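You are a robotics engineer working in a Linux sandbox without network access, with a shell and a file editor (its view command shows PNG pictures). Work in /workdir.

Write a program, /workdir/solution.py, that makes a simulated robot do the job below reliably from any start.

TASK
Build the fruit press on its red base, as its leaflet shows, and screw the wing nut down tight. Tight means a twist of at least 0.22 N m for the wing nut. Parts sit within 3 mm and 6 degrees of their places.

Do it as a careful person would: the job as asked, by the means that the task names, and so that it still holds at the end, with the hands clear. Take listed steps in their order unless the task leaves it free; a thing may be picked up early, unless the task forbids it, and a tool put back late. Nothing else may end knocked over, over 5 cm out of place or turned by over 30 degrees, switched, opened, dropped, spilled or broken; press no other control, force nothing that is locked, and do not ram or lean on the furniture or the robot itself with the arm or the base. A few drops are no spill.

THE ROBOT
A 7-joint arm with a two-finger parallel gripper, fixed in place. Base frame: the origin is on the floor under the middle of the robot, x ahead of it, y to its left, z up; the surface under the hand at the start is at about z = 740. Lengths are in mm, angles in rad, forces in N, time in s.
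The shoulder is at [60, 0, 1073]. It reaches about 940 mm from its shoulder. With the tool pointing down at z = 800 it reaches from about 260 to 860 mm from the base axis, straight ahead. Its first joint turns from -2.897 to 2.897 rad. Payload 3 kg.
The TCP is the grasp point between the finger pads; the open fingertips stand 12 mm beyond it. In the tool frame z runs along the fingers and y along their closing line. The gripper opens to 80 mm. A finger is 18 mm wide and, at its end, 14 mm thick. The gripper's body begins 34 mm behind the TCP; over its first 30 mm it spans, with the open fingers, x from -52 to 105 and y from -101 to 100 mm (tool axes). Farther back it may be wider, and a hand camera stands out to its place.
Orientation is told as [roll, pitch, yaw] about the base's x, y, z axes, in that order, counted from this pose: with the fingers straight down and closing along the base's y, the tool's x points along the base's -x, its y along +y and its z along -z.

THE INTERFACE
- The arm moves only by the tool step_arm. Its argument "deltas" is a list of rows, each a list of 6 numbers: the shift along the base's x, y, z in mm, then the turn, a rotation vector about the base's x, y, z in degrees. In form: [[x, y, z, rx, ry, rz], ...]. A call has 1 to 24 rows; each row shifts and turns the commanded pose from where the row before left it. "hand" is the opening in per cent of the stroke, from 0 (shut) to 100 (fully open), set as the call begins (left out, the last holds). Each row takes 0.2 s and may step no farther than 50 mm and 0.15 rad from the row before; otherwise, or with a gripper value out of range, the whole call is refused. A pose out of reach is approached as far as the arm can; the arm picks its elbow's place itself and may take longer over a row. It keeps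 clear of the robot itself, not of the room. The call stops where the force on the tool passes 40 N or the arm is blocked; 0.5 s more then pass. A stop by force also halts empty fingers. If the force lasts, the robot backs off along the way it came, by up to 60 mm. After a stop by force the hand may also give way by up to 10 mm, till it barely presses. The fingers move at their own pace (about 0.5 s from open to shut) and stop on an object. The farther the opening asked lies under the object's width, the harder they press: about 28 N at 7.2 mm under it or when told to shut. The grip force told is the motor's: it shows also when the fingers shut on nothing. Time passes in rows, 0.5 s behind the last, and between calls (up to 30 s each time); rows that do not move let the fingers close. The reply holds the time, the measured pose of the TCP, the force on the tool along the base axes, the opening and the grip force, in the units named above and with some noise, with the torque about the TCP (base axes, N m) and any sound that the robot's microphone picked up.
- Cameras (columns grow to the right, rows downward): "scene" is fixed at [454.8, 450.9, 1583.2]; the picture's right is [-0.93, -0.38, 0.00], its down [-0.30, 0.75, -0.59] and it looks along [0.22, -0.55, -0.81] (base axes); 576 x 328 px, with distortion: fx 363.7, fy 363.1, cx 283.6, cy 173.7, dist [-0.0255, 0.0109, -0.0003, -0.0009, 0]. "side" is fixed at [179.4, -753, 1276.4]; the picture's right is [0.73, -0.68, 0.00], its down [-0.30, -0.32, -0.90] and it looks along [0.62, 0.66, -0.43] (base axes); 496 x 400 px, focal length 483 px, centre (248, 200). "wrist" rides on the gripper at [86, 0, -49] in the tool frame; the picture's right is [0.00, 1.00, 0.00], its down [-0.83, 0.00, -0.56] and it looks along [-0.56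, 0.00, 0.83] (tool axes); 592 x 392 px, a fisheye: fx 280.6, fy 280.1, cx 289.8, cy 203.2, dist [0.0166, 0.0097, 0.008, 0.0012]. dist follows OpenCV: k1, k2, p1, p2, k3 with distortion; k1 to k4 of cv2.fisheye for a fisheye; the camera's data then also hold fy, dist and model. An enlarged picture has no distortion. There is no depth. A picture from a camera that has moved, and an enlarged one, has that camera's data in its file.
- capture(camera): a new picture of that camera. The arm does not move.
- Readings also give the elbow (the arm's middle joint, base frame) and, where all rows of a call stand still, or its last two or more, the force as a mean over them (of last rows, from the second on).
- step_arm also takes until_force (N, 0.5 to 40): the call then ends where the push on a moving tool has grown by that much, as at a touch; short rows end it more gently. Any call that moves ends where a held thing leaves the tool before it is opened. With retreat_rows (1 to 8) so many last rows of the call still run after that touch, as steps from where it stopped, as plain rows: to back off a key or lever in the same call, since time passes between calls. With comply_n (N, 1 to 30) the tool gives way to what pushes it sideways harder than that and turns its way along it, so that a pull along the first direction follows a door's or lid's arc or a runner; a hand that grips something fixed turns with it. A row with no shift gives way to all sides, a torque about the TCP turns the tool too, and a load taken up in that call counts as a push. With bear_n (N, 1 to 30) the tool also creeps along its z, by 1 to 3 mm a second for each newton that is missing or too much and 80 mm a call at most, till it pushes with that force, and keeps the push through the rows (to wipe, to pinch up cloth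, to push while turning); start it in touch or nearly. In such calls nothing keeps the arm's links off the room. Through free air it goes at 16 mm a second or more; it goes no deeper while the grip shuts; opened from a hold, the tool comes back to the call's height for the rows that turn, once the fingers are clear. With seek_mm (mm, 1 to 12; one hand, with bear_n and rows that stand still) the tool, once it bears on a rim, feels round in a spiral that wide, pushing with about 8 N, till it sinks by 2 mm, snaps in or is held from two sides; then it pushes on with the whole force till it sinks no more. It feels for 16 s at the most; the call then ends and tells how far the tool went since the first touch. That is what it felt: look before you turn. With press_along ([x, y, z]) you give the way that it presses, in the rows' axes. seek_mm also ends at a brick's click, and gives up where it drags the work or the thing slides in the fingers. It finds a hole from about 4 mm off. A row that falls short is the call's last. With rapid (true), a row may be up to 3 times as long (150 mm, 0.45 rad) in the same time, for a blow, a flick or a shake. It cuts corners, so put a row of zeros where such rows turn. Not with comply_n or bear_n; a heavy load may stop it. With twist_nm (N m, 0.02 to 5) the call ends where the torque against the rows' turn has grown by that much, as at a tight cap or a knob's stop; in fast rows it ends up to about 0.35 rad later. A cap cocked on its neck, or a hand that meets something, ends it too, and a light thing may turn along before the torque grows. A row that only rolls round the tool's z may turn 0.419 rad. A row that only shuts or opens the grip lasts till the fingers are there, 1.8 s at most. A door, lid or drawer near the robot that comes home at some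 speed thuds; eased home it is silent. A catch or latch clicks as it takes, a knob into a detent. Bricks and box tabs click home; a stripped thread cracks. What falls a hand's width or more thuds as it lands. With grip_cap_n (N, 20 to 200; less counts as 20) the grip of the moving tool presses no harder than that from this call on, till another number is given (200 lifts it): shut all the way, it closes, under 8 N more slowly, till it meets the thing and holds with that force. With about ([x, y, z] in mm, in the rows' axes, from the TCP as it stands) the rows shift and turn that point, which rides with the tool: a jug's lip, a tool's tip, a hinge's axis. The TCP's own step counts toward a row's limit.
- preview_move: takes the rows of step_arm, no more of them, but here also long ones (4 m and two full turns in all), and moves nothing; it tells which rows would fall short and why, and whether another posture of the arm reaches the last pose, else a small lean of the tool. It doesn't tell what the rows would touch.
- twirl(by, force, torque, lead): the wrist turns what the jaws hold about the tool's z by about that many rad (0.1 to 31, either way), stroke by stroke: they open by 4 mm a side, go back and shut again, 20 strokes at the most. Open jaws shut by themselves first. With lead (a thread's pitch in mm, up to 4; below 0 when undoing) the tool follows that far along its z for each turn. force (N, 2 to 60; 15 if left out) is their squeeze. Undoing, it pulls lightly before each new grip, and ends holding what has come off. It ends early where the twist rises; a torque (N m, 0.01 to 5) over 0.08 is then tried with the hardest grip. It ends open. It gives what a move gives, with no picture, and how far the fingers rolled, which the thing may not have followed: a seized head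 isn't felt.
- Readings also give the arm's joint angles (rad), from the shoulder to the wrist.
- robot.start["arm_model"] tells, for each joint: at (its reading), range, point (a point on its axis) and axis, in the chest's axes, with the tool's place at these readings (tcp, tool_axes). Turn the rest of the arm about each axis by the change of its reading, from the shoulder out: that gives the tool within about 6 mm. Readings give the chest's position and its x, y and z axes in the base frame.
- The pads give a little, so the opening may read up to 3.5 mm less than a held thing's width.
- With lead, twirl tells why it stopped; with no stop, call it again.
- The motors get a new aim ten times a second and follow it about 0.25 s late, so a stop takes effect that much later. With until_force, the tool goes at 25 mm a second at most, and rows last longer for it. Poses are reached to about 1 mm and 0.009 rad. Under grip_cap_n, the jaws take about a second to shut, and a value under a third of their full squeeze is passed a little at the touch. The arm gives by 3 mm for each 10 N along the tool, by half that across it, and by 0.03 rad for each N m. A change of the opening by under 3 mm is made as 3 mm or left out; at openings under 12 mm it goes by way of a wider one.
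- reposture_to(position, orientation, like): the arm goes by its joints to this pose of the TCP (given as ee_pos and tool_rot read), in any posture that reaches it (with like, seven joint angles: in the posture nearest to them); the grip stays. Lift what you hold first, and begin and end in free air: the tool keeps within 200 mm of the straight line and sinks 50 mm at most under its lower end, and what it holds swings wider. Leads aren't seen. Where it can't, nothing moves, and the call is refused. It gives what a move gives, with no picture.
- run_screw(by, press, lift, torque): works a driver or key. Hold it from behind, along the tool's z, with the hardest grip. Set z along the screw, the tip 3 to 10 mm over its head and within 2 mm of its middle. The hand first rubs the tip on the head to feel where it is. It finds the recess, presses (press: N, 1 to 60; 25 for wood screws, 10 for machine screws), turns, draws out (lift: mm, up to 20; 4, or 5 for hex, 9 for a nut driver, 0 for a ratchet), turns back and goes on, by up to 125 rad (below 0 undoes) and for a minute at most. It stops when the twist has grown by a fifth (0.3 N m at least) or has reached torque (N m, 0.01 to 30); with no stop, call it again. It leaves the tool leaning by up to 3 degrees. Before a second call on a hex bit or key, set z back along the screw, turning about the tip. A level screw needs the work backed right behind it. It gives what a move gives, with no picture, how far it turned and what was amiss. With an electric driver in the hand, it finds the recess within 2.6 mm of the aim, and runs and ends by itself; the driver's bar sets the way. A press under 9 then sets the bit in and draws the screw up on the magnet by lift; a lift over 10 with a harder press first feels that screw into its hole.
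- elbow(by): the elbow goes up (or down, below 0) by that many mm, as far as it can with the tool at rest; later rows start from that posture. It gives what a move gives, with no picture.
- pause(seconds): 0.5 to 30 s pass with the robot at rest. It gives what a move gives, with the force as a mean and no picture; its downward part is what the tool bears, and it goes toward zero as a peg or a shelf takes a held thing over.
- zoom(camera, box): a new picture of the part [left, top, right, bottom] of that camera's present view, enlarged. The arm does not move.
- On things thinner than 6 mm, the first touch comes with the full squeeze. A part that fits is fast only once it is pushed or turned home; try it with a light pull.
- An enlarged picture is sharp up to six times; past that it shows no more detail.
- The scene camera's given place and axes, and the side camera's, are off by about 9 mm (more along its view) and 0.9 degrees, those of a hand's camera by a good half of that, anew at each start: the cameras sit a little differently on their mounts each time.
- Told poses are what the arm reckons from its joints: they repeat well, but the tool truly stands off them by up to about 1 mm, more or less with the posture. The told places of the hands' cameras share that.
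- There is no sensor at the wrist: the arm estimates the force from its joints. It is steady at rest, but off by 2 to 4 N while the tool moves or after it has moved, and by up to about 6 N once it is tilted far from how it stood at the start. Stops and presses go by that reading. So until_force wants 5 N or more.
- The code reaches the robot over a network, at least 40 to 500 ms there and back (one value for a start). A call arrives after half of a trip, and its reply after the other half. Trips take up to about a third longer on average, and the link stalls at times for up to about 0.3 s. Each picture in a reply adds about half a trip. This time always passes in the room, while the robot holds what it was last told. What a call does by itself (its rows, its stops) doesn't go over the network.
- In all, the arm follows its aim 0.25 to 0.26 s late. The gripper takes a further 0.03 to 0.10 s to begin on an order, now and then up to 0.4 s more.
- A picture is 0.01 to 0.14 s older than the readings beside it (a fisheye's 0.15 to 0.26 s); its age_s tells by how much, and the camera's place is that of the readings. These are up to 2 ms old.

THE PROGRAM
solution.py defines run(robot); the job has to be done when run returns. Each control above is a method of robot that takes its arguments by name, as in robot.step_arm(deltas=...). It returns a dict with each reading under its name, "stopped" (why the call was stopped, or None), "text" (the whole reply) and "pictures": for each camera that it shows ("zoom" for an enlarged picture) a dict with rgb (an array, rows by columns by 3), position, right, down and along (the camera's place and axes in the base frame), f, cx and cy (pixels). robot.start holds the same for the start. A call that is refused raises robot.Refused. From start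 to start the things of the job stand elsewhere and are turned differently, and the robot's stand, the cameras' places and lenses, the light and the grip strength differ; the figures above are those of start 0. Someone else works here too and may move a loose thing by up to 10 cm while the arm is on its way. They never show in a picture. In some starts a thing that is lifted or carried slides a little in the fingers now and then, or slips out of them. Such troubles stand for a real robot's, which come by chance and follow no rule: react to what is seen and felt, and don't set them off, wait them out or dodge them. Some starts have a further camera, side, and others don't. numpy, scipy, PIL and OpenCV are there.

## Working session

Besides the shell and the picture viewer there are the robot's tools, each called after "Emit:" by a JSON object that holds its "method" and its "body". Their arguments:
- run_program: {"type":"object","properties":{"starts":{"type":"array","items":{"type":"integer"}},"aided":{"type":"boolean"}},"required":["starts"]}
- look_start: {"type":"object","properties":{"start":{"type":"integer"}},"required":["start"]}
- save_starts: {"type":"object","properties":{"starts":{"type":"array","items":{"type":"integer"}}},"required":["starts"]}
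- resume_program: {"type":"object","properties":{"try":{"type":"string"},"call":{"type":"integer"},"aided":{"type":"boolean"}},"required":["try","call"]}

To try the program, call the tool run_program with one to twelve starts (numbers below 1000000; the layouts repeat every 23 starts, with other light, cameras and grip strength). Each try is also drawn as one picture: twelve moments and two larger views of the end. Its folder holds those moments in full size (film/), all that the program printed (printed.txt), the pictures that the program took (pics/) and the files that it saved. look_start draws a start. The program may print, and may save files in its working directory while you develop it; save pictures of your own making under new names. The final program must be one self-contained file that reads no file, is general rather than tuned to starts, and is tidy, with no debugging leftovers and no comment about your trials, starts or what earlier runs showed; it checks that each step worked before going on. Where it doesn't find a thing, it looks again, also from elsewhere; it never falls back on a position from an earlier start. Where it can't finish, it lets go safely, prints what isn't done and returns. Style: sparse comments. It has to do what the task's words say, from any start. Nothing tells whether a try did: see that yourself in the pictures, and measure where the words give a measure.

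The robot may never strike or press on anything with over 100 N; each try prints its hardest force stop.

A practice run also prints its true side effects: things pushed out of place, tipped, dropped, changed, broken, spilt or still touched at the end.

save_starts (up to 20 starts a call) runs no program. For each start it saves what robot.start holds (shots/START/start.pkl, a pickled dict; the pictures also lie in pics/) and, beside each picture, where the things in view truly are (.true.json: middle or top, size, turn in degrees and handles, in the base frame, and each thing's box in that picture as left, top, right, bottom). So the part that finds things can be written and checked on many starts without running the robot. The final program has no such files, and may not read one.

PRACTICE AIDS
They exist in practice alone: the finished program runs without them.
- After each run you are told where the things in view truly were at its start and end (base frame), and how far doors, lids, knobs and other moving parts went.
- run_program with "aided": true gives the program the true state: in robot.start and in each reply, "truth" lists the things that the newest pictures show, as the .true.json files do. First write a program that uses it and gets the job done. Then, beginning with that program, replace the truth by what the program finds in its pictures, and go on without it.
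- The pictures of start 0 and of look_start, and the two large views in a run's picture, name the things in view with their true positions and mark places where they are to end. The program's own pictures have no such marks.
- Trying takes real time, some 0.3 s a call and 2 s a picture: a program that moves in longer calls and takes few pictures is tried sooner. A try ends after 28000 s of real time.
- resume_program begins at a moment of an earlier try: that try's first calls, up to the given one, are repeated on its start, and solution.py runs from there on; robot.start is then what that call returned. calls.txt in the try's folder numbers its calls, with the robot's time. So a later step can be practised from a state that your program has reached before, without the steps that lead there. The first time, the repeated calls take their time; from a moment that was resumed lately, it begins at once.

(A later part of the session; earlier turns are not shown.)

```bash
cd /workdir && cat src/e_bench.py
```

```text
# ---------------------------------------------------------------- the bench: what lies where, and safe ways over it

class Bench:
    def __init__(self, arm):
        self.arm = arm
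        self.table = 740.
        self.base = self.rack = None
        self.base_posts, self.loose, self.placed = [], [], []

    def on_base(self, height):
        return self.base.p + UP * height

    def at_hand(self, kind):
        return [part for part in self.loose if part.kind is kind]

    def wanted(self, kind):
        return ORDER[len(self.placed):].count(kind)

    def seats(self, kind):
        """The places where the next part of this kind may sit."""
        if kind is not STAVE:
            return [Part(kind, self.on_base(kind.seats[-self.wanted(kind)]))]
        pockets = [Part(STAVE, self.on_base(POCKET_FLOOR) + POCKET_RADIUS * heading(angle), angle)
                   for angle in self.base.yaw + np.arange(10) * POCKET_STEP]
        return [pocket for pocket in pockets if all(apart(pocket.p, part.p) > 5 for part in self.placed)]

    # ------------------------------------------------------------ keeping clear

    def posts(self, skip=(), base=True):
        """Everything known to stand on the table, as upright cylinders: x, y, radius, top."""
        parts = [part for part in [self.rack] + self.loose + self.placed if part and part not in skip]
        return np.array(self.base_posts * base + [post for part in parts for post in part.posts()]).reshape(-1, 4)

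    @staticmethod
    def near_gaps(points, posts):
        low, high = points.min(0) - 20, points.max(0) + 20
        near = ((posts[:, :2] + posts[:, 2:3] > low[:2]) & (posts[:, :2] - posts[:, 2:3] < high[:2])).all(1)
        posts = posts[near & (posts[:, 3] > low[2])]
        return gaps(points[points[:, 2] < posts[:, 3].max(initial=0) + 20], posts)

    def room(self, p, angles, opening, posts):
        """The gap, up to 20 mm, between the hand and the posts or the leaflet, which leans behind the base."""
        if self.base is None:
            return 20.
        points = hand_points(p, angles, opening)
        x, _, z = (points - self.base.p).T
        gap = np.maximum(np.minimum(165 + .55 * z, 205) - x, z - 290).min(initial=20)
        beside, above = self.near_gaps(points, posts)
        return np.where((beside > 0) & (above > 0), np.hypot(beside, above), np.maximum(beside, above)).min(initial=gap)

    def lowest(self, p, angles, opening, posts, margin=1.2):
        """The lowest TCP height, over p or at it, that leaves the hand free."""
        beside, above = self.near_gaps(hand_points(p, angles, opening), posts)
        return max(p[2] + margin - above[beside < margin].min(initial=margin), self.table + sag(angles[1]))

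    def aloft(self, p, height, turns):
        """A place high over p, drawn back till the hand can take all these angles there."""
        q = level(p, max(p[2], self.table + height))
        if self.base is not None and q[2] < self.table + 320:
            q[0] = min(q[0], self.base.p[0] + 85)
        while apart(q, SHOULDER) > 450 and not all(in_reach(q, angles) for angles in turns):
            q -= 8 * heading(azimuth(q))
        return q

    def way(self, p, angles, hold=None):
        """The stops of a way over the top of everything, from the hand to a place above p."""
        ends = [(self.arm.p, self.arm.angles), (p, np.array(angles, float))]
        mild = [np.array([a[0], np.clip(a[1], -.45, .45), 0]) for _, a in ends]
        pitches = [pitch for (_, a), b in zip(ends, mild) for pitch in np.linspace(a[1], b[1], 3)]
        height = TIP + 20 + max(max(sag(pitch), hold.hang(pitch) if hold else 0, 22) for pitch in pitches)
        leave, come = ([(level(q, max(q[2], self.table + TIP + 15 + sag(a[1]))), a), (self.aloft(q, height, [a]), a),
                        (self.aloft(q, height, [a, *np.linspace(*mild, 12)]), b)] for (q, a), b in zip(ends, mild))
        return leave + come[::-1]

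    def route(self, p, angles, opening, hold):
        """The stops on the way to the pose; none if the hand is empty and the straight way is free."""
        arm, posts = self.arm, self.posts()
        n = int(max(np.linalg.norm(p - arm.p) / 20, np.abs(angles - arm.angles).max() / .15)) + 2
        straight = zip(np.linspace(arm.p, p, n), np.linspace(arm.angles, angles, n))
        width = max(arm.opening, opening or 0)
        if hold or not all(reachable(*pose) and self.room(*pose, width, posts) > 12 for pose in straight):
            return self.way(p, angles, hold)
        return []

    def travel(self, p, angles, opening=None, hold=None, **last_leg):
        arm = self.arm
        for stop in self.route(p, angles, opening, hold):
            if np.abs((np.r_[stop] - arm.aim) / [3, 3, 3, .03, .03, .03]).max() > 1:
                if not arm.go(*stop, opening=opening) and (arm.reply['stopped'] or np.linalg.norm(arm.p - stop[0]) > 10):
                    raise Missed('the hand was held up on its way')
        if not arm.go(p, angles, opening=opening, **last_leg):
            raise Missed('the hand did not get where it was sent')

    def unwind(self):
        """Brings the elbow back over the shoulder when it has wandered round to one side."""
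        if abs(self.arm.reply['joint angles'][0] - azimuth(self.arm.p)) > 1.5:
            dbg('unwind', self.arm.reply['joint angles'])  #dbg
            self.travel(np.array([480, 0, self.table + 400]), (0, 0, 0))
            self.arm.reposture()

    def free_spots(self, hold, tilt):
        """Poses of the hand that set the held part down on bare table, the best first."""
        posts, pitch, options = self.posts(), hold.pitch + tilt, []
        for x, y in product(range(-190, 61, 25), range(-380, 381, 40)):
            p = self.base.p + [x, y, hold.hang(pitch)]
            space = gaps(p, posts)[0].min()
            if p[0] > 380 and space > 75:
                for yaw in azimuth(p) + np.arange(-3, 7) * np.pi / 6:
                    angles = yaw, pitch, 0.
                    if all(reachable(p + UP * up, angles) for up in (0, TIP + 60)):
                        cost = apart(p, self.arm.p) / 10 - min(space, 130) + 6 * abs(yaw - azimuth(p)) + abs(apart(p, SHOULDER) - 500) / 10
                        options.append((cost, p, angles))
        for _, p, angles in sorted(options, key=lambda option: option[0]):
            if self.room(p, angles, hold.width + 8, posts) > 15:
                yield p, angles

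    # ------------------------------------------------------------ looking

    def look(self, target, radius, distance, yaw=None, lean=.2, aside=0.):
        """A view of target from that distance, as near to that yaw and lean from the upright as the arm can."""
        yaw = azimuth(target) if yaw is None else yaw
        posts = self.posts()
        self.unwind()
        options = product(np.arange(-8, 9) * .4, lean + np.arange(-2, 7) * .1, (0, 40, 80, -40, -80))
        for swing, slant, back in sorted(options, key=lambda o: abs(o[0]) + 4 * abs(o[1] - lean) + abs(o[2]) / 30):
            angles = yaw + swing, SIGHT - slant, 0.
            p = target + turn(angles[0], -slant) @ [0, aside, distance + back] - tool_axes(angles) @ CAMERA_AT
            if (reachable(p, angles) and p[2] > self.table + 100 and self.room(p, angles, 80, posts) > 15
                    and self.arm.could_go(self.route(p, angles, 80, None) + [(p, angles)])):
                self.travel(p, angles, opening=80)
                return self.arm.view(target, radius)
        raise Missed('there is no place to look from')

    def look_about(self, target, radius, distance):
        return [self.look(target, radius, distance, azimuth(target) + swing, lean)
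                for swing, lean in ((0, .05), (-1.3, .45), (0, .6), (1.3, .45))]

    def find_base(self):
        for x, y in product((640, 420, 800), (-100, 230, -430, 560)):
            target = np.array([x, y, self.table])
            for base in BASE.spot(self.look(target, 230, 440), target, 240, 1):
                self.base, self.base_posts = base, [(*base.p[:2], 15, self.table + TIP + 10)]
                if self.calibrate(base):
                    return
                self.base, self.base_posts = None, []
        raise GiveUp('the red base was not found')

    def calibrate(self, base):
        """Fits the base's place and the camera's mount together to views from all round."""
        views, pixels = [], []
        for distance, swing, lean, aside in ((300, 0, .2, 0), (250, 0, .3, -170), (230, -1.5, .5, 0), (200, 0, .65, 0),
                                             (250, 0, .3, 170), (380, 1.2, .35, 0), (230, 1.5, .05, 0), (240, 2.8, .35, 0)):
            view = self.look(self.on_base(RIM), 85, distance, azimuth(base.p) + swing, lean, aside)
            sightings = [seen for z in range(-20, 21, 5) for seen in BASE.spot(view, base.p + UP * z, 32, 1)]
            if sightings:
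                seen = max(sightings, key=lambda seen: seen.score)
                yaw = base.yaw + wrapped(seen.yaw - base.yaw, POCKET_STEP)
                x, share = fit([view], lambda x, _: placed(BASE.shape, x[:3], turn(x[3])), [*seen.p, yaw], [5, 5, 10, .1])
                dbg('base', x, round(seen.score, 2), round(share, 2))  #dbg
                if share > .55:
                    views.append(view)
                    pixels.append(view.pixels(placed(BASE.shape, x[:3], turn(x[3]))[:, :3]))
        if len(views) < 5:
            return False

        def model(x, view):
            view.remount(x[4:])
            return placed(BASE.shape, x[:3], turn(x[3]))

        def misses(x):
            return np.concatenate([view.pixels(model(x, view)[:, :3]) - u for view, u in zip(views, pixels)]).ravel()

        x = least_squares(misses, np.r_[base.p, base.yaw, np.zeros(6)], loss='soft_l1').x
        x, share = fit(views, model, x, [5, 5, 5, .1, 5, 5, 5, 1, 1, 1], (2, 1.5, 1, 1, 1))
        dbg('calibrated', x, share, len(views))  #dbg
        self.base, self.arm.mount, self.table = Part(BASE, x[:3], x[3]), x[4:], x[2]
        for view in views:
            view.remount(x[4:])
        spout = max(x[3] + np.arange(10) * POCKET_STEP, key=lambda yaw: sum(
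            fit([view], lambda d, _: placed(SPOUT, x[:3], turn(yaw + d[0])), [0], [.005], (1.5,))[1] for view in views))
        self.base_posts = [(*(x[:3] + out * heading(spout + side))[:2], radius, self.table + top) for out, side, radius, top in (
            (0, 0, 77, RIM), (82, 0, 12, 40), (93, 0, 9, 40), (80, np.pi / 2, 13, 12), (80, -np.pi / 2, 13, 12), (0, 0, 5.5, TIP))]
        return True

    def areas(self, aside=0):
        """The middles of views that cover the work area."""
        columns = np.array([-360, -120, 120, 360]) + aside
        rows = (self.base.p[0] + 30, columns), (max(self.base.p[0] - 200 - abs(aside), 330), columns[::-1])
        return [np.array([x, self.base.p[1] + y, self.table]) for x, ys in rows for y in ys]

    def in_work_area(self, p):
        return p[0] < self.base.p[0] + 190 and abs(p[1] - self.base.p[1]) < 545

    def take_stock(self, views):
        """Keeps the best sightings that can be the rings still wanted; older knowledge fills the gaps."""
        sightings = [part for (view, centre), kind in product(views, RINGS) if self.wanted(kind)
                     for part in kind.spot(view, centre, 220) if apart(part.p, self.base.p) > 55 and self.in_work_area(part.p)]
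        kept = []
        for parts in sightings, [part for part in self.loose if part.kind is not STAVE]:
            for part in sorted(parts, key=lambda part: (RINGS.index(part.kind), -part.score)):
                if (sum(other.kind is part.kind for other in kept) < self.wanted(part.kind)
                        and all(apart(part.p, other.p) > .6 * (part.kind.radius + other.kind.radius) for other in kept)):
                    kept.append(part)
        self.loose = kept + self.at_hand(STAVE)
        dbg('stock', [(p.kind.name.split()[-1], p.p[:2].round(1).tolist(), round(float(p.score), 2)) for p in kept])  #dbg

    def survey(self):
        """Looks over the work area for the rings and the rack, again from other places while some are missing."""
        for aside, swing in (0, 0), (90, .9), (-90, -.9):
            views = [(self.look(centre, 210, 420, azimuth(centre) + swing), centre) for centre in self.areas(aside)]
            self.take_stock(views)
            racks = [rack for view, centre in views if self.rack is None for rack in RACK.spot(view, centre, 220)]
            for guess in sorted(racks, key=lambda rack: -rack.score)[:3]:
                if self.rack is None:
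                    self.measure_rack(guess)
            if len(self.loose) == len(ORDER):
                return
        if self.rack is None:
            raise GiveUp('the rack of staves was not found')

    def measure_rack(self, guess):
        for rack in RACK.spot(self.look(guess.p + UP * 55, 125, 350), guess.p, 90, 1):
            dbg('rack', rack.p, rack.yaw, rack.score)  #dbg
            if rack.score > .5:
                self.rack = rack
                self.loose += [Part(STAVE, rack.p + rack.axes @ place, rack.yaw) for place in RACK_PLACES]

    def follow_rack(self):
        """Finds the rack again, with the staves that it still holds; tells whether it had been moved."""
        rack = self.rack
        places = {stave: (stave.p - rack.p) @ rack.axes for stave in self.at_hand(STAVE)}
        places = {stave: place for stave, place in places.items() if (np.abs(place) < [46, 95, 30]).all() and not stave.tilt}
        tops = [placed(oblong(5, 10.5, 85, (1, 3)), place) for place in places.values()]
        kind = replace(RACK, shape=np.vstack(tops + [oblong(46, 95, 20, (14, 20))]), yaws=rack.yaw + np.arange(-1.2, 1.2, .04))
        for seen in kind.spot(self.look(rack.p + UP * 40, 210, 420), rack.p, 130, 1):
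            dbg('rack again', seen.p - rack.p, seen.yaw - rack.yaw, seen.score)  #dbg
            if seen.score > .5 and apart(seen.p, rack.p) + 80 * abs(seen.yaw - rack.yaw) > 3:
                for stave, place in places.items():
                    stave.p, stave.yaw = seen.p + seen.axes @ place, stave.yaw + seen.yaw - rack.yaw
                rack.p, rack.yaw = seen.p, seen.yaw
                return True
        return False

    def search(self, kind, where):
        """Looks for a lost part in any pose, first round where, then all over the work area."""
        for centre in [level(where, self.table)] + sorted(self.areas(), key=lambda centre: apart(centre, where)):
            centre[0] = min(centre[0], self.base.p[0] + 80)
            views, posts = self.look_about(centre + UP * 20, 190, 380), self.posts(base=False)
            guesses = kind.spot(views[0], centre, 200) if kind in RINGS else []
            guesses += kind.find(views, centre - [200, 200, 2], centre + [200, 200, TIP + 10], posts)
            tried = []
            for guess in guesses:
                if (len(tried) < 3 and guess.score > .5 and self.plausible(guess, views)
                        and all(np.linalg.norm(guess.middle - other.middle) > 25 for other in tried)):
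                    tried.append(guess)
                    part = self.examine(guess)
                    if part:
                        return part
        raise GiveUp(f'the {kind.name} was not found')

    def plausible(self, part, views):
        points = part.edges[:, :3]
        resting = np.maximum(*gaps(points, self.posts())).min() < 6 or points[:, 2].min() < self.table + 6
        return (self.in_work_area(part.middle) and points[:, 2].min() > self.table - 4 and resting
                and 2 * sum(part.has_colour(view) for view in views) >= len(views)
                and not part.kind.taken(part.middle[None], part.axes[None], self.posts(base=False))[0])

    def examine(self, guess):
        """The part near the guess as close views show it, or None."""
        kind, middle = guess.kind, guess.middle
        reach = max(kind.radius, kind.height / 2) + 25
        views = self.look_about(middle, reach, 230)
        low = np.maximum(middle - reach, [-np.inf, -np.inf, self.table - 2])
        guesses = [guess] + kind.find(views, low, middle + reach, self.posts(base=False))[:4]
        guesses += [] if kind.two_way else [guess.flipped() for guess in guesses[:2]]
        parts = [part for part in (guess.refined(views) for guess in guesses) if self.plausible(part, views)]
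        part = max(parts, key=lambda part: part.score, default=None)
        dbg('examined', kind.name, middle, [(p.middle.round(1).tolist(), round(float(p.tilt), 2), round(float(p.score), 2)) for p in sorted(parts, key=lambda p: -p.score)[:3]])  #dbg
        if part is None or part.score < .55:
            return None
        if part.tilt < min(.12, 2.5 / kind.radius):
            foot = part.p + (part.axes[:, 2] - UP) * kind.height
            return Part(kind, level(foot, self.table) if foot[2] < self.table + 3 else foot, part.yaw + part.spin, part.score)
        return part
```

```bash
cd /workdir && cat src/f_job.py
```

```text
# ---------------------------------------------------------------- the job

PITCHES = 0., -.1, .1, -.2, .2, -.3, .3, -.45, .45, -.6, .6, .7, .8, .95, 1.1
LEAD, THREAD_START, TIGHT = 1.75 / (2 * np.pi), 139., .6
ROUND_ABOUT = [(0, 0)] + [tuple(r * heading(a)[:2]) for r in (1.6, 3.2) for a in np.arange(6) * 1.05 + r]


def fits_at_once(hold):
    """Whether a ring held so can go straight over the spindle."""
    return hold.kind is not STAVE and -.25 < hold.pitch < .85 and not hold.by_wing


def resting_tilt(hold):
    """The tilt in which the hand can set the held part down: upright if it can, else on its side, else None."""
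    for tilt in (0., -np.sign(hold.pitch) * np.pi / 2)[:1 if hold.kind in (STRAINER, NUT) else 2]:
        pitch = hold.pitch + tilt
        if abs(pitch) < 1.02 and hold.hang(pitch) > sag(pitch) - 1.5:
            return tilt


class Press:
    def __init__(self, robot):
        self.arm = Arm(robot)
        self.bench = Bench(self.arm)
        self.hold = self.lost = None
        self.failed_grips = []
        self.nut_height, self.tight = THREAD_START + 1, False

    def build(self):
        bench, tries = self.bench, Counter()
        load_state(self)  #dbg
        while not self.tight:
            task = self.to_do()[0]
            tries[task] += 1
            if tries[task] > 16:
                raise GiveUp(f'{task} failed again and again')
            save_state(self)  #dbg
            try:
                self.next_step()
            except (Missed, self.arm.robot.Refused) as why:
                print(f'{task}: {why}; trying again')
                dbg('MISSED', task, why)  #dbg
                if self.hold:
                    self.arm.grip(0)
                    if not self.holds():
                        self.hold, self.lost = None, (self.hold.kind, self.arm.p)
                self.arm.rise(bench.table + CLEAR)

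    def to_do(self):
        names = [kind.name + f' {ORDER[:i + 1].count(kind)}' * (len(kind.seats) > 1) for i, kind in enumerate(ORDER)]
        return ['finding the parts'] * (self.bench.rack is None) + names[len(self.bench.placed):] + ['tightening the wing nut']

    def next_step(self):
        bench = self.bench
        if not self.hold:
            bench.unwind()
        if bench.rack is None:
            self.arm.rise(bench.table + 330)
            bench.find_base()
            bench.survey()
        elif self.hold:
            self.set_down()
        elif self.lost:
            self.find_again(*self.lost)
        elif len(bench.placed) == len(ORDER):
            self.tighten()
        elif bench.placed or not self.clear_base():
            kind = ORDER[len(bench.placed)]
            if not bench.at_hand(kind):
                self.lost = kind, bench.base.p
            elif kind is STAVE:
                self.fit_stave()
            else:
                self.fit_ring(kind)

    def clear_base(self):
        """Picks up a ring that the basket would hem in, to be set down elsewhere; tells whether there was one."""
        bench = self.bench
        basket = [(*bench.base.p[:2], HOOP.radius, bench.table + HOOP.seats[0] + HOOP.height)]
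        for part in bench.loose:
            if part.kind not in (STAVE, STRAINER) and apart(part.p, bench.base.p) < 190:
                later = self.plan_grip(part, basket)
                if not (later and fits_at_once(later[0]) and later[-1] > 4) and (grip := self.plan_grip(part)):
                    self.fetch(part, *grip)
                    return True
        return False

    def find_again(self, kind, where):
        """Finds a lost part; it may have fallen into its seat."""
        bench = self.bench
        seats = bench.seats(kind)
        if kind in RINGS and kind is not NUT and apart(where, bench.base.p) < 60 and self.sits(seats[0]):
            part = seats[0]
        else:
            part = bench.search(kind, where)
        dbg('found', kind.name, part.p, part.yaw, part.tilt, part.spin, part.score)  #dbg
        for seat in seats:
            if apart(part.p, seat.p) < 7 and abs(part.p[2] - seat.p[2]) < (16 if kind is NUT else 3.5) and part.tilt < .15:
                bench.placed.append(seat)
                break
        else:
            bench.loose.append(part)
        self.lost = None

    def withdraw(self):
        """Sets down whatever the hand still holds and lifts it clear."""
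        arm = self.arm
        try:
            if self.hold:
                self.set_down()
        except (GiveUp, Missed):
            if self.holds():
                arm.go(level(arm.p, self.bench.table + sag(arm.angles[1])), until_force=7)
                arm.grip(arm.opening + 8)
        arm.rise(self.bench.table + 260)

    # ------------------------------------------------------------ in the hand

    def holds(self):
        return -3.5 < self.arm.opening - self.hold.width < 2

    def inspect(self):
        """Measures how the part now sits in the fingers."""
        arm, hold = self.arm, self.hold
        if not self.holds():
            raise Missed('it is no longer in the fingers')
        middle = hold.part(arm.p, arm.angles).middle
        seen, share = hold.measured(arm.view(middle, max(hold.kind.radius + 18, hold.kind.height * .7)))
        dbg('held', hold.kind.name, seen.offset - hold.offset, '%.1f deg %.2f' % (57.3 * (seen.pitch - hold.pitch), share))  #dbg
        if share > .5:
            self.hold = seen
        return self.hold

    def release(self, by):
        if not self.holds():
            raise Missed('it is no longer in the fingers')
        self.hold = None
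        self.arm.grip(self.arm.opening + by)
        self.arm.shift(UP * 16, pace=8)
        self.arm.rise(self.bench.table + CLEAR)

    def set_down(self):
        """Sets the held part on a bare piece of table, to be taken anew from there."""
        arm, bench, tilt = self.arm, self.bench, resting_tilt(self.hold) or 0.
        for p, angles in islice(bench.free_spots(self.hold, tilt), 30):
            if arm.could_go(bench.way(p, angles, self.hold) + [(p, angles)]):
                break
        else:
            raise GiveUp('there is no free place to set a part down')
        dbg('set down', p, np.round(angles, 2), tilt)  #dbg
        bench.travel(p + UP * 45, angles, hold=self.hold)
        hold = self.inspect()
        angles = angles[0], hold.pitch + tilt, 0.
        p[2] = bench.table + max(hold.hang(angles[1]) - .3, sag(angles[1]) - 1.5)
        arm.go(p + UP * 30, angles)
        if not arm.go(p, pace=3, until_force=7) and arm.p[2] > p[2] + 5:
            bench.base_posts.append((*p[:2], 40, bench.table + 30))
            raise Missed('something lies where it was to be set down')
        part = hold.part(level(arm.p, bench.table + hold.hang(angles[1])), angles)
        dbg('down at', arm.p[2] - p[2], part.p)  #dbg
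        self.release(8)
        bench.loose.append(part if tilt else Part(part.kind, level(part.p, bench.table), part.yaw + part.spin, 1.))

    def insert(self, seat, yaw, mouth, hover, enough):
        """Lowers the held part through the height mouth, as near to its seat as the hand gets, and lets go."""
        arm, bench, mouth = self.arm, self.bench, level(seat.p, self.bench.table + mouth)
        bench.travel(self.hold.tcp(mouth + UP * hover, yaw), (yaw, self.hold.pitch, 0), hold=self.hold)
        for asides in ROUND_ABOUT[:1], ROUND_ABOUT[:7], ROUND_ABOUT:
            hold = self.inspect()
            angles, top = (yaw, hold.pitch, 0), hold.tcp(mouth + UP * 4, yaw)
            arm.go(top + UP * (hover - 4), angles)
            arm.go(top + UP * 6)
            home = hold.tcp(seat.p + UP * (2 if seat.kind is STAVE else .5), yaw)
            depth = top[2] - bench.lowest(home, angles, hold.width + 4.5, bench.posts())
            if depth < min(4 + enough, 5.5):
                break
            if arm.feel_in(top, depth, min(4 + enough, depth - 1), asides):
                dbg('release', arm.p, '%.1f of %.1f' % (top[2] - 4 - arm.p[2], depth - 4))  #dbg
                self.release(4.5)
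                return
            arm.go(top + UP * (hover - 4))
        raise Missed('it does not go into its place')

    def sits(self, seat):
        """Whether a part shows in that seat, from here or from other sides."""
        kind, yaw = seat.kind, self.arm.angles[0]
        top = seat.p + UP * kind.height
        for swing in 0, 1.2, -1.2:
            if kind is STAVE and not swing:
                view = self.arm.view(top - UP * 10, 30)
            else:
                view = self.bench.look(top, kind.radius + 20, TIP + 130 - kind.seats[0], yaw + swing, .3)
            axes = turn(seat.yaw + np.pi * (np.cos(self.arm.angles[0] - seat.yaw) < 0))
            score = view.agreement(placed(kind.shape, seat.p + slab((-2, 2), (-2, 2), (0, 0), .4), axes)).max()
            dbg('seat', kind.name, round(score, 2))  #dbg
            if score > (.6 if kind is STAVE else .42):
                return True
        return False

    def check(self, seat):
        if not self.sits(seat):
            self.lost = seat.kind, seat.p
            raise Missed('it does not show in its place')
        self.bench.placed.append(seat)

    # ------------------------------------------------------------ taking a part in any pose

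    def grips(self, part):
        """The ways to hold the part: cost, hold, the part's pose as the hand meets it, and the hand's pitch."""
        kind = part.kind
        ends = [part, part.flipped()] if kind.two_way else [part]
        spots = [(ahead, aside) for ahead in (0, -5, 5) for aside in ((-HOOP_WALL, HOOP_WALL) if kind is HOOP else (0,))]
        for pose in filter(None, (end.met_from(yaw) for end in ends for yaw in yaws_like(part.yaw, np.pi / 12, part.p))):
            if kind is NUT and .45 < abs(pose.spin) < 1.43 or kind is STAVE and not part.tilt and abs(np.sin(2 * pose.spin)) > .3:
                continue
            if kind is STAVE or kind is NUT:
                spots = [(ahead, 0) for ahead in ((0, -5, 5, -24, 24) if kind is NUT and abs(pose.spin) < .1 else (0,))]
            for pitch, height, spot in product(PITCHES, kind.grip_heights, spots):
                upright = wrapped(pitch - pose.tilt, 2 * np.pi)
                if kind is STAVE and (kind.height - height) * np.cos(upright) > 24 or kind.two_way and abs(upright) > 1.8:
                    continue
                height += dip(upright) - 12
                height = kind.height - height if abs(upright) > 1.8 else height
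                hold = Hold(kind, -np.array([*spot, height]), upright, pose.spin)
                tilt = resting_tilt(hold)
                if fits_at_once(hold) or tilt is not None:
                    detour = 0 if fits_at_once(hold) else 30 if tilt else 8
                    cost = 14 * abs(pitch) + 2 * abs(pose.spin) * (kind is NUT) + 1.5 * min(abs(spot[0]), 8) + detour
                    yield cost + .4 * abs(pose.yaw - azimuth(part.p)), hold, pose, pitch

    def plan_grip(self, part, more_posts=()):
        """The hold, the TCP's place, the hand's angles, the opening and the room of the best grip, or None."""
        bench, kind = self.bench, part.kind
        posts, best, least = np.vstack([bench.posts(skip=[part]), *more_posts]), None, np.inf
        for cost, hold, pose, pitch in sorted(self.grips(part), key=lambda grip: grip[0]):
            p, angles = hold.tcp(pose.p, pose.yaw, pose.tilt), (pose.yaw, pitch, 0.)
            if cost >= least or not (reachable(p, angles) and reachable(level(p, bench.table + CLEAR), angles)):
                continue
            outward = np.abs(hand_points(p, angles, 0)[:len(BODY), 1] - bench.base.p[1]).max()
            failures = sum(np.abs((np.r_[p, angles] - old) / [15, 15, 15, .4, .2, 1]).max() < 1 for old in self.failed_grips)
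            for play in 16, 8:
                opening = min(hold.width + play, 80)
                raised = level(p, bench.lowest(p, angles, opening, posts, 1.5))
                if raised[2] - p[2] > 2.5 + (dip(pitch) * abs(np.sin(pose.tilt)) if kind is STAVE else 0):
                    continue
                room = bench.room(raised, angles, opening, posts)
                total = cost + 20 * failures + max(outward - 480, 0) / 15 + max(9 - room, 0) + (16 - play) / 8
                if room > 1.4 and total < least and self.arm.could_go(bench.way(raised, angles) + [(raised, angles)]):
                    held = replace(hold, offset=(pose.p - raised) @ turn(pose.yaw, pose.tilt))
                    best, least = (held, raised, angles, opening, room), total
        if best: dbg('grip', kind.name, round(least, 1), best[0].offset, round(best[0].pitch, 2), *(np.round(v, 2) for v in best[1:]))  #dbg
        return best

    def fetch(self, part, hold, p, angles, opening, room):
        arm, bench, kind = self.arm, self.bench, part.kind
        self.failed_grips.append(np.r_[p, angles])
        bench.travel(p + UP * 30, angles, opening, **(dict(until_force=10) if room < 8 else {}))
        view = arm.view(part.middle, max(kind.radius, kind.height / 2) + 12)
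        moved = part.shift_in(view)
        bench.loose.remove(part)
        self.lost = kind, part.p
        if moved is None:
            self.failed_grips.pop()
            raise Missed('it is not where it was seen')
        part.p, p = part.p + moved, p + moved
        if bench.room(p, angles, opening, bench.posts()) < .5:
            raise Missed('it lies too close to something for this grip')
        arm.go(level(p, arm.aim[2] - 6))
        if not arm.go(p, pace=5, until_force=7):
            raise Missed('the hand touched something on its way down')
        arm.grip(0)
        spins = [replace(hold, spin=spin) for spin in (hold.spin, 0., np.pi / 2)]
        self.hold = min(spins, key=lambda hold: abs(hold.width - .5 - arm.opening))
        if not self.holds():
            self.hold = None
            arm.grip(opening)
            raise Missed('the fingers did not shut on it')
        slip = (p - arm.p) @ turn(angles[0], angles[1] - hold.pitch)
        self.hold.offset, self.lost = hold.offset + slip * [1, 0, 1], None
        self.failed_grips.pop()
        self.lift(part)

    def lift(self, part):
        """Lifts the gripped part, drawing it out from under the base's rim or spout first."""
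        self.arm.shift(UP * 3)
        low = part.edges[part.edges[:, 2] < self.bench.table + 27, :2]
        for *middle, radius, _ in self.bench.base_posts[:3] * bool(len(low)):
            nearest = min(low - middle, key=np.linalg.norm)
            way = nearest * ((radius + 2) / np.linalg.norm(nearest) - 1)
            if way @ nearest > 0:
                dbg('drawn out', way)  #dbg
                self.arm.shift(np.r_[way, 0], pace=5)
                low += way
        self.arm.shift(UP * 40, pace=14)

    # ------------------------------------------------------------ rings, which go over the spindle

    def fit_ring(self, kind):
        bench = self.bench
        for part in bench.at_hand(kind):
            grip = self.plan_grip(part)
            if grip:
                break
        else:
            raise GiveUp(f'there is no way to grip the {kind.name}')
        self.fetch(part, *grip)
        if fits_at_once(self.hold):
            seat = bench.seats(kind)[0]
            heights = (POCKET_FLOOR + STAVE.height, 60, -4) if kind is HOOP else (TIP, 14, 10)
            self.insert(seat, self.spindle_yaw(), *heights)
            if kind is NUT:
                bench.placed.append(seat)
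            else:
                self.check(seat)

    def spindle_yaw(self):
        bench, hold = self.bench, self.hold
        for swing in sorted(np.arange(-6, 11) * .3, key=abs):
            yaw = azimuth(bench.base.p) + swing
            high, low = (hold.tcp(bench.on_base(height), yaw) for height in (TIP + 45, 110))
            if (all(reachable(high, (yaw, hold.pitch + more, 0)) for more in (-.05, .05))
                    and bench.room(low, (yaw, hold.pitch, 0), 0, np.zeros((0, 4))) > 10):
                return yaw
        raise Missed('the spindle is out of reach with this grip')

    # ------------------------------------------------------------ staves

    def plan_stave(self):
        """The next upright stave and its pocket, with the hand's angles at both. Every other pocket is filled first."""
        bench, options = self.bench, []
        free = bench.seats(STAVE)
        filled = [part for part in bench.placed if part.kind is STAVE]
        lone = [pocket for pocket in free if all(apart(pocket.p, stave.p) > 35 for stave in filled)
                and all(np.cos(5 * (pocket.yaw - stave.yaw)) > 0 for stave in filled[:1])]
        depth = 14 if lone else 9
        upright = [stave for stave in bench.at_hand(STAVE) if not stave.tilt]
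        for stave in upright:
            mates = [other for other in upright if (np.abs(np.abs((other.p - stave.p) @ stave.axes) - [0, 38, 0]) < 4).all()]
            if len(mates) > 1:
                continue
            posts = bench.posts(skip=[stave] + mates)
            for yaw, pitch in product(yaws_like(stave.yaw, np.pi, stave.p), PITCHES[:7]):
                p, angles = stave.p + UP * (STAVE.height + 12 * np.cos(pitch) - depth), (yaw, pitch, 0.)
                if not (reachable(p, angles) and reachable(level(p, bench.table + CLEAR), angles)):
                    continue
                room, hold = bench.room(p, angles, 26, posts), Hold(STAVE, stave.p - p, pitch)
                failures = sum(apart(p, old) < 10 and abs(yaw - old[3]) < .4 for old in self.failed_grips)
                for pocket in (lone or free) * bool(room > 2):
                    for turned in yaws_like(pocket.yaw, np.pi, pocket.p):
                        if reachable(hold.tcp(pocket.p + UP * 60, turned), (turned, pitch, 0)):
                            inward = np.cos(turned - pocket.yaw) > 0
                            cost = (10 * abs(pitch) + 3 * inward + 40 * max(pitch * (-1 if inward else 1), 0) - min(room, 6)
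                                    + .5 * abs(yaw - azimuth(p)) + apart(p, SHOULDER) / 100 + 20 * failures - 10 * (not mates))
                            options.append((cost, stave, mates, angles, hold, pocket, turned))
        best = min(options, key=lambda option: option[0], default=[None])
        if options: dbg('stave', best[1].p, np.round(best[3], 2), 'pocket', round(best[5].yaw, 2), round(best[6], 2))  #dbg
        return best[1:]

    def fit_stave(self):
        """Fits a stave; one that has fallen over, or can't be taken by its top, is first stood on the table."""
        staves = self.bench.at_hand(STAVE)
        plan = self.plan_stave()
        for stave in [stave for stave in staves if stave.tilt or not plan]:
            grip = self.plan_grip(stave)
            if grip:
                self.fetch(stave, *grip)
                return
        if not plan:
            raise GiveUp('there is no way to grip the next stave')
        stave, mates, angles, hold, pocket, yaw = plan
        self.take_stave(stave, mates, angles, hold)
        self.insert(pocket, yaw, RIM, 70, 2.5)
        self.check(pocket)

    def take_stave(self, stave, mates, angles, hold):
        """Takes a stave by its narrow sides; the gap to the next one in the rack is only 2 mm wider than a finger."""
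        arm, bench, yaw = self.arm, self.bench, angles[0]
        depth = STAVE.height + hold.offset[2] + dip(hold.pitch)
        self.failed_grips.append(np.r_[stave.p, angles])
        bench.travel(hold.tcp(stave.p + UP * 38, yaw), angles, opening=26)
        view = arm.view(stave.p + UP * 72, 32)
        x, share = max((fit([view], lambda x, _: placed(STAVE_TOP, level(x, stave.p[2]), turn(x[2])),
                            [*(stave.p + turn(yaw) @ [0, aside, 0])[:2], yaw], [2, 2, .03]) for aside in (0, -1.5, 1.5)),
                       key=lambda result: result[1])
        dbg('last look', (level(x, stave.p[2]) - stave.p) @ turn(yaw), round(share, 2))  #dbg
        if share < .5:
            if not bench.follow_rack():
                self.lose(stave)
            raise Missed('it is not where it was seen')
        stave.p = level(x, stave.p[2])
        away = -np.sign((mates[0].p - stave.p) @ turn(yaw)[:, 1]) if mates else 0
        asides = [(0, away * (arm.opening / 2 - 11.85) + more) for more in (0, .8, -.8, 1.6, -1.6)]
        if not arm.feel_in(hold.tcp(stave.p + UP * (depth + 4), yaw), depth + 4, depth + 1, asides):
            raise Missed('the fingers do not go down beside it')
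        arm.grip(0)
        self.hold = replace(hold, offset=(stave.p - arm.p) @ turn(yaw) * [1, 0, 1])
        if not self.holds():
            self.hold = None
            arm.grip(26)
            self.lose(stave)
            raise Missed('the fingers did not shut on it')
        bench.loose.remove(stave)
        self.failed_grips.pop()
        arm.shift(UP * 24, pace=8)

    def lose(self, part):
        self.bench.loose.remove(part)
        self.lost = part.kind, part.p

    # ------------------------------------------------------------ the wing nut

    def see_nut(self, height):
        """The nut's foot height over the table and its wings' direction, or None."""
        arm, bench = self.arm, self.bench
        view = arm.view(bench.on_base(height + 16), 40)

        def model(x, _):
            foot = bench.on_base(x[0])
            return np.vstack([placed(circle(11.6, 22), foot), facing(placed(WINGS, foot, turn(x[1])), view.eye, np.logical_xor)])

        guesses = list(product(height + np.arange(-4, 4.1, .8), np.arange(0, np.pi, .04)))
        scores = view.agreement(np.array([model(x, view) for x in guesses]))
        x, share = fit([view], model, guesses[scores.argmax()], [3, .1], (1.5, 1, 1))
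        dbg('nut', x[0], (x[1] - arm.angles[0] + 1.57) % np.pi - 1.57, round(scores.max(), 2), round(share, 2))  #dbg
        return x if scores.max() > .4 and share > .2 else None

    def stroke(self, height, wings):
        """Grips the nut's hub and turns as far as the wrist goes; tells whether the nut came tight."""
        arm, bench = self.arm, self.bench
        yaw, grip = yaws_like(wings, np.pi, bench.base.p)[-1], bench.on_base(height + 16)
        sweep = yaw - azimuth(grip) - YAW_RANGE[0] - .2
        arm.go(level(grip, arm.p[2]), (yaw, 0, 0))
        arm.go(grip, pace=12, until_force=10)
        arm.grip(0)
        if not -3.5 < arm.opening - NUT.width < 2:
            arm.grip(72)
            raise Missed('the fingers did not shut on the hub')

        def wind(by, **options):
            arm.shift(-UP * LEAD * by, angles=arm.aim[3:] - [by, 0, 0], twist=.25, **options)

        loose = min(sweep, (height - NUT.seats[0] - 1) / LEAD)
        if loose > 0:
            wind(loose, **(dict(bear_n=5) if height > THREAD_START else dict(twist_nm=.6)))
        tight = False
        for _ in range(int((sweep - yaw + arm.angles[0]) / .1)):
            wind(.1)
            if arm.reply['wrist_torque'][2] > TIGHT:
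                arm.shift(0, rows=3)
                dbg('  rest', arm.reply['wrist_torque'])  #dbg
                tight = arm.reply['wrist_torque'][2] > TIGHT
                if tight:
                    break
        arm.grip(72)
        dbg('stroke', arm.p, round(yaw - arm.angles[0], 2), arm.reply['wrist_torque'], tight)  #dbg
        return tight

    def tighten(self):
        arm, bench = self.arm, self.bench
        height, tight = self.nut_height, False
        bench.travel(bench.on_base(CLEAR + 5), (arm.angles[0], 0, 0), opening=72)
        for _ in range(24):
            arm.go(bench.on_base(height + 50))
            seen = self.see_nut(height)
            if seen is None:
                self.lost, self.nut_height = (NUT, bench.placed.pop().p), THREAD_START + 1
                raise Missed('the nut does not show on the spindle')
            height = self.nut_height = seen[0]
            if tight:
                if height > NUT.seats[0] + 3:
                    raise GiveUp('the wing nut binds above the collar')
                self.tight = True
                return
            tight = self.stroke(*seen)
        raise GiveUp('the wing nut does not come tight')


def run(robot):
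    press = Press(robot)
    try:
        press.build()
        print('The press is built and its wing nut is tight.')
    except (GiveUp, Missed) as why:
        print(f'Stopped: {why}. Not done: ' + ', '.join(press.to_do()))
    press.withdraw()
```

```bash
cd /workdir && cat dev/x_slip.py dev/lib.py dev/fake.py dev/ed.py; ls runs | tail -30; cat runs/030_start4/printed.txt
```

```text
class _Slippy:
    def __init__(self, press, chance):
        self.press, self.real, self.left, self.done, self.chance = press, press.arm.robot, None, set(), chance
        self.rng = np.random.default_rng(int(abs(press.arm.p[0] * press.arm.p[1])) + SEED)
    def __getattr__(self, name): return getattr(self.real, name)
    def step_arm(self, deltas, **o):
        press = self.press
        if not press.hold:
            self.left = None
        elif press.to_do()[0] not in self.done:
            self.done.add(press.to_do()[0])
            if self.rng.random() < self.chance(press.hold.kind): self.left = int(self.rng.integers(5, 50))
        if self.left is not None and 'until_force' not in o:
            if self.left < len(deltas):
                if self.left > 0: self.real.step_arm(deltas=deltas[:self.left], **o)
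                r = self.real.step_arm(deltas=deltas[max(self.left, 0):][:3], hand=min(100, (press.arm.opening + 6) / .8))
                r['text'] += '\nleft the tool'; r['stopped'] = 'left the tool'; self.left = None
                dbg('DROP', press.to_do()[0], np.array(r['ee_pos']) - press.bench.base.p)
                return r
            self.left -= len(deltas) + 2
        return self.real.step_arm(deltas=deltas, **o)


SEED = 1
def experiment(press):
    press.arm.robot = _Slippy(press, lambda kind: .5 if kind is STAVE else .8)
import glob, pickle, json, sys, time
for _n in sorted(glob.glob('/workdir/src/[a-%s]_*.py' % globals().get('UPTO', 'y'))): exec(compile(open(_n).read(), _n, 'exec'))
np.set_printoptions(precision=2, suppress=True, linewidth=220)
sys.path.append('/workdir'); from mont import mont
class views:
    def __init__(self, run):
        self.L = pickle.load(open(run + '/views.pkl', 'rb')); self.F = sorted(glob.glob(run + '/pics/*_zoom.png'), key=lambda f: int(f.split('/')[-1].split('_')[0]))
    def __len__(self): return min(len(self.L), len(self.F))
    def __getitem__(self, i):
        if isinstance(i, slice): return [self[k] for k in range(*i.indices(len(self)))]
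        d, f = self.L[i], self.F[i]
        v = View(dict(d['pic'], rgb=cv2.imread(f)[..., ::-1]), d['tcp'], d['opening'], d['mount']); v.d = d; v.file = f
        return v
def truth(s):
    out = []
    for f in glob.glob('/workdir/shots/%d/pics/*.true.json' % s):
        for t in json.load(open(f))['things']:
            if not any(t['centre'] == o['centre'] for o in out): out.append(t)
    return out
def draw(v, shapes, scale=1, col=(0, 255, 0)):
    im = cv2.resize(v.rgb[..., ::-1].astype(np.uint8), None, fx=scale, fy=scale, interpolation=cv2.INTER_CUBIC).copy()
    for sh in shapes:
        for u, ok in zip((v.pixels(sh[:, :3]) + .5) * scale - .5, v.shows(sh[:, :3])):
            if np.all(abs(u) < 5000): cv2.circle(im, tuple(np.round(u * 16).astype(int)), 18, col if ok else (255, 0, 255), -1, cv2.LINE_AA, 4)
    return im
def dbg(*a): print(*a)
M1 = np.array([-2.85,-0.53,2.92,0.32,0.15,0.22])
def old(png, opening=80, mount=M1):
    d = json.load(open(png[:-4] + '.json')); d['rgb'] = cv2.imread(png)[..., ::-1]
    told = Rotation.from_matrix(np.array([d[k] for k in ('right', 'down', 'along')]).T).as_matrix()
    tcp = np.array(d['position']) - told @ CAMERA_AXES.T @ CAMERA_AT
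    return View(d, tcp, opening, np.r_[CAMERA_AXES @ mount[:3], mount[3:]] if CAMFRAME else mount)
CAMFRAME = True
exec(open('/workdir/dev/lib.py').read())
class FakeArm:
    p = np.array([500., 0, 1000]); angles = np.zeros(3); opening = 80; aim = np.r_[p, angles]
    def could_go(self, stops): return True
def press_at(run, step, nth=0):
    st = eval([l for l in open(f'/workdir/runs/{run}/states.txt') if l.startswith(step + '|')][nth].split('|')[2])
    press = Press.__new__(Press); press.arm = FakeArm(); press.bench = Bench(press.arm)
    vars(press.bench).update(st['bench']); vars(press).update(st['press']); press.arm.mount = st['mount']
    return press
def sub(f, a, b, n=1):
    f = '/workdir/src/' + {'a': 'a_head', 'b': 'b_view', 'c': 'c_parts', 'd': 'd_arm', 'e': 'e_bench', 'f': 'f_job', 'z': 'z_dbg'}[f] + '.py'
    s = open(f).read(); assert s.count(a) == n, (f, a, s.count(a)); open(f, 'w').write(s.replace(a, b))
025_start11
025_start3
025_start4
025_start5
025_start7
025_start8
026_start0
027_start1
027_start3
027_start9
028_start0
028_start10
028_start11
028_start2
028_start3
028_start8
028_start9
029_start0
029_start11
029_start2
029_start4
029_start5
029_start6
029_start7
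030_start1
030_start3
030_start4
030_start5
030_start6
030_start7
strainer: it slipped out of the fingers; trying again
stave 1: it slipped out of the fingers; trying again
stave 6: it slipped out of the fingers; trying again
stave 6: it does not go into its place; trying again
stave 6: it does not go into its place; trying again
stave 6: the fingers did not shut on it; trying again
stave 6: it is not where it was seen; trying again
stave 6: the hand did not get where it was sent; trying again
stave 6: it is not where it was seen; trying again
Stopped: stave 6 failed again and again. Not done: stave 6, stave 7, stave 8, stave 9, stave 10, pressing plate, top hoop, pressing block 1, pressing block 2, thrust collar, wing nut, tightening the wing nut
```

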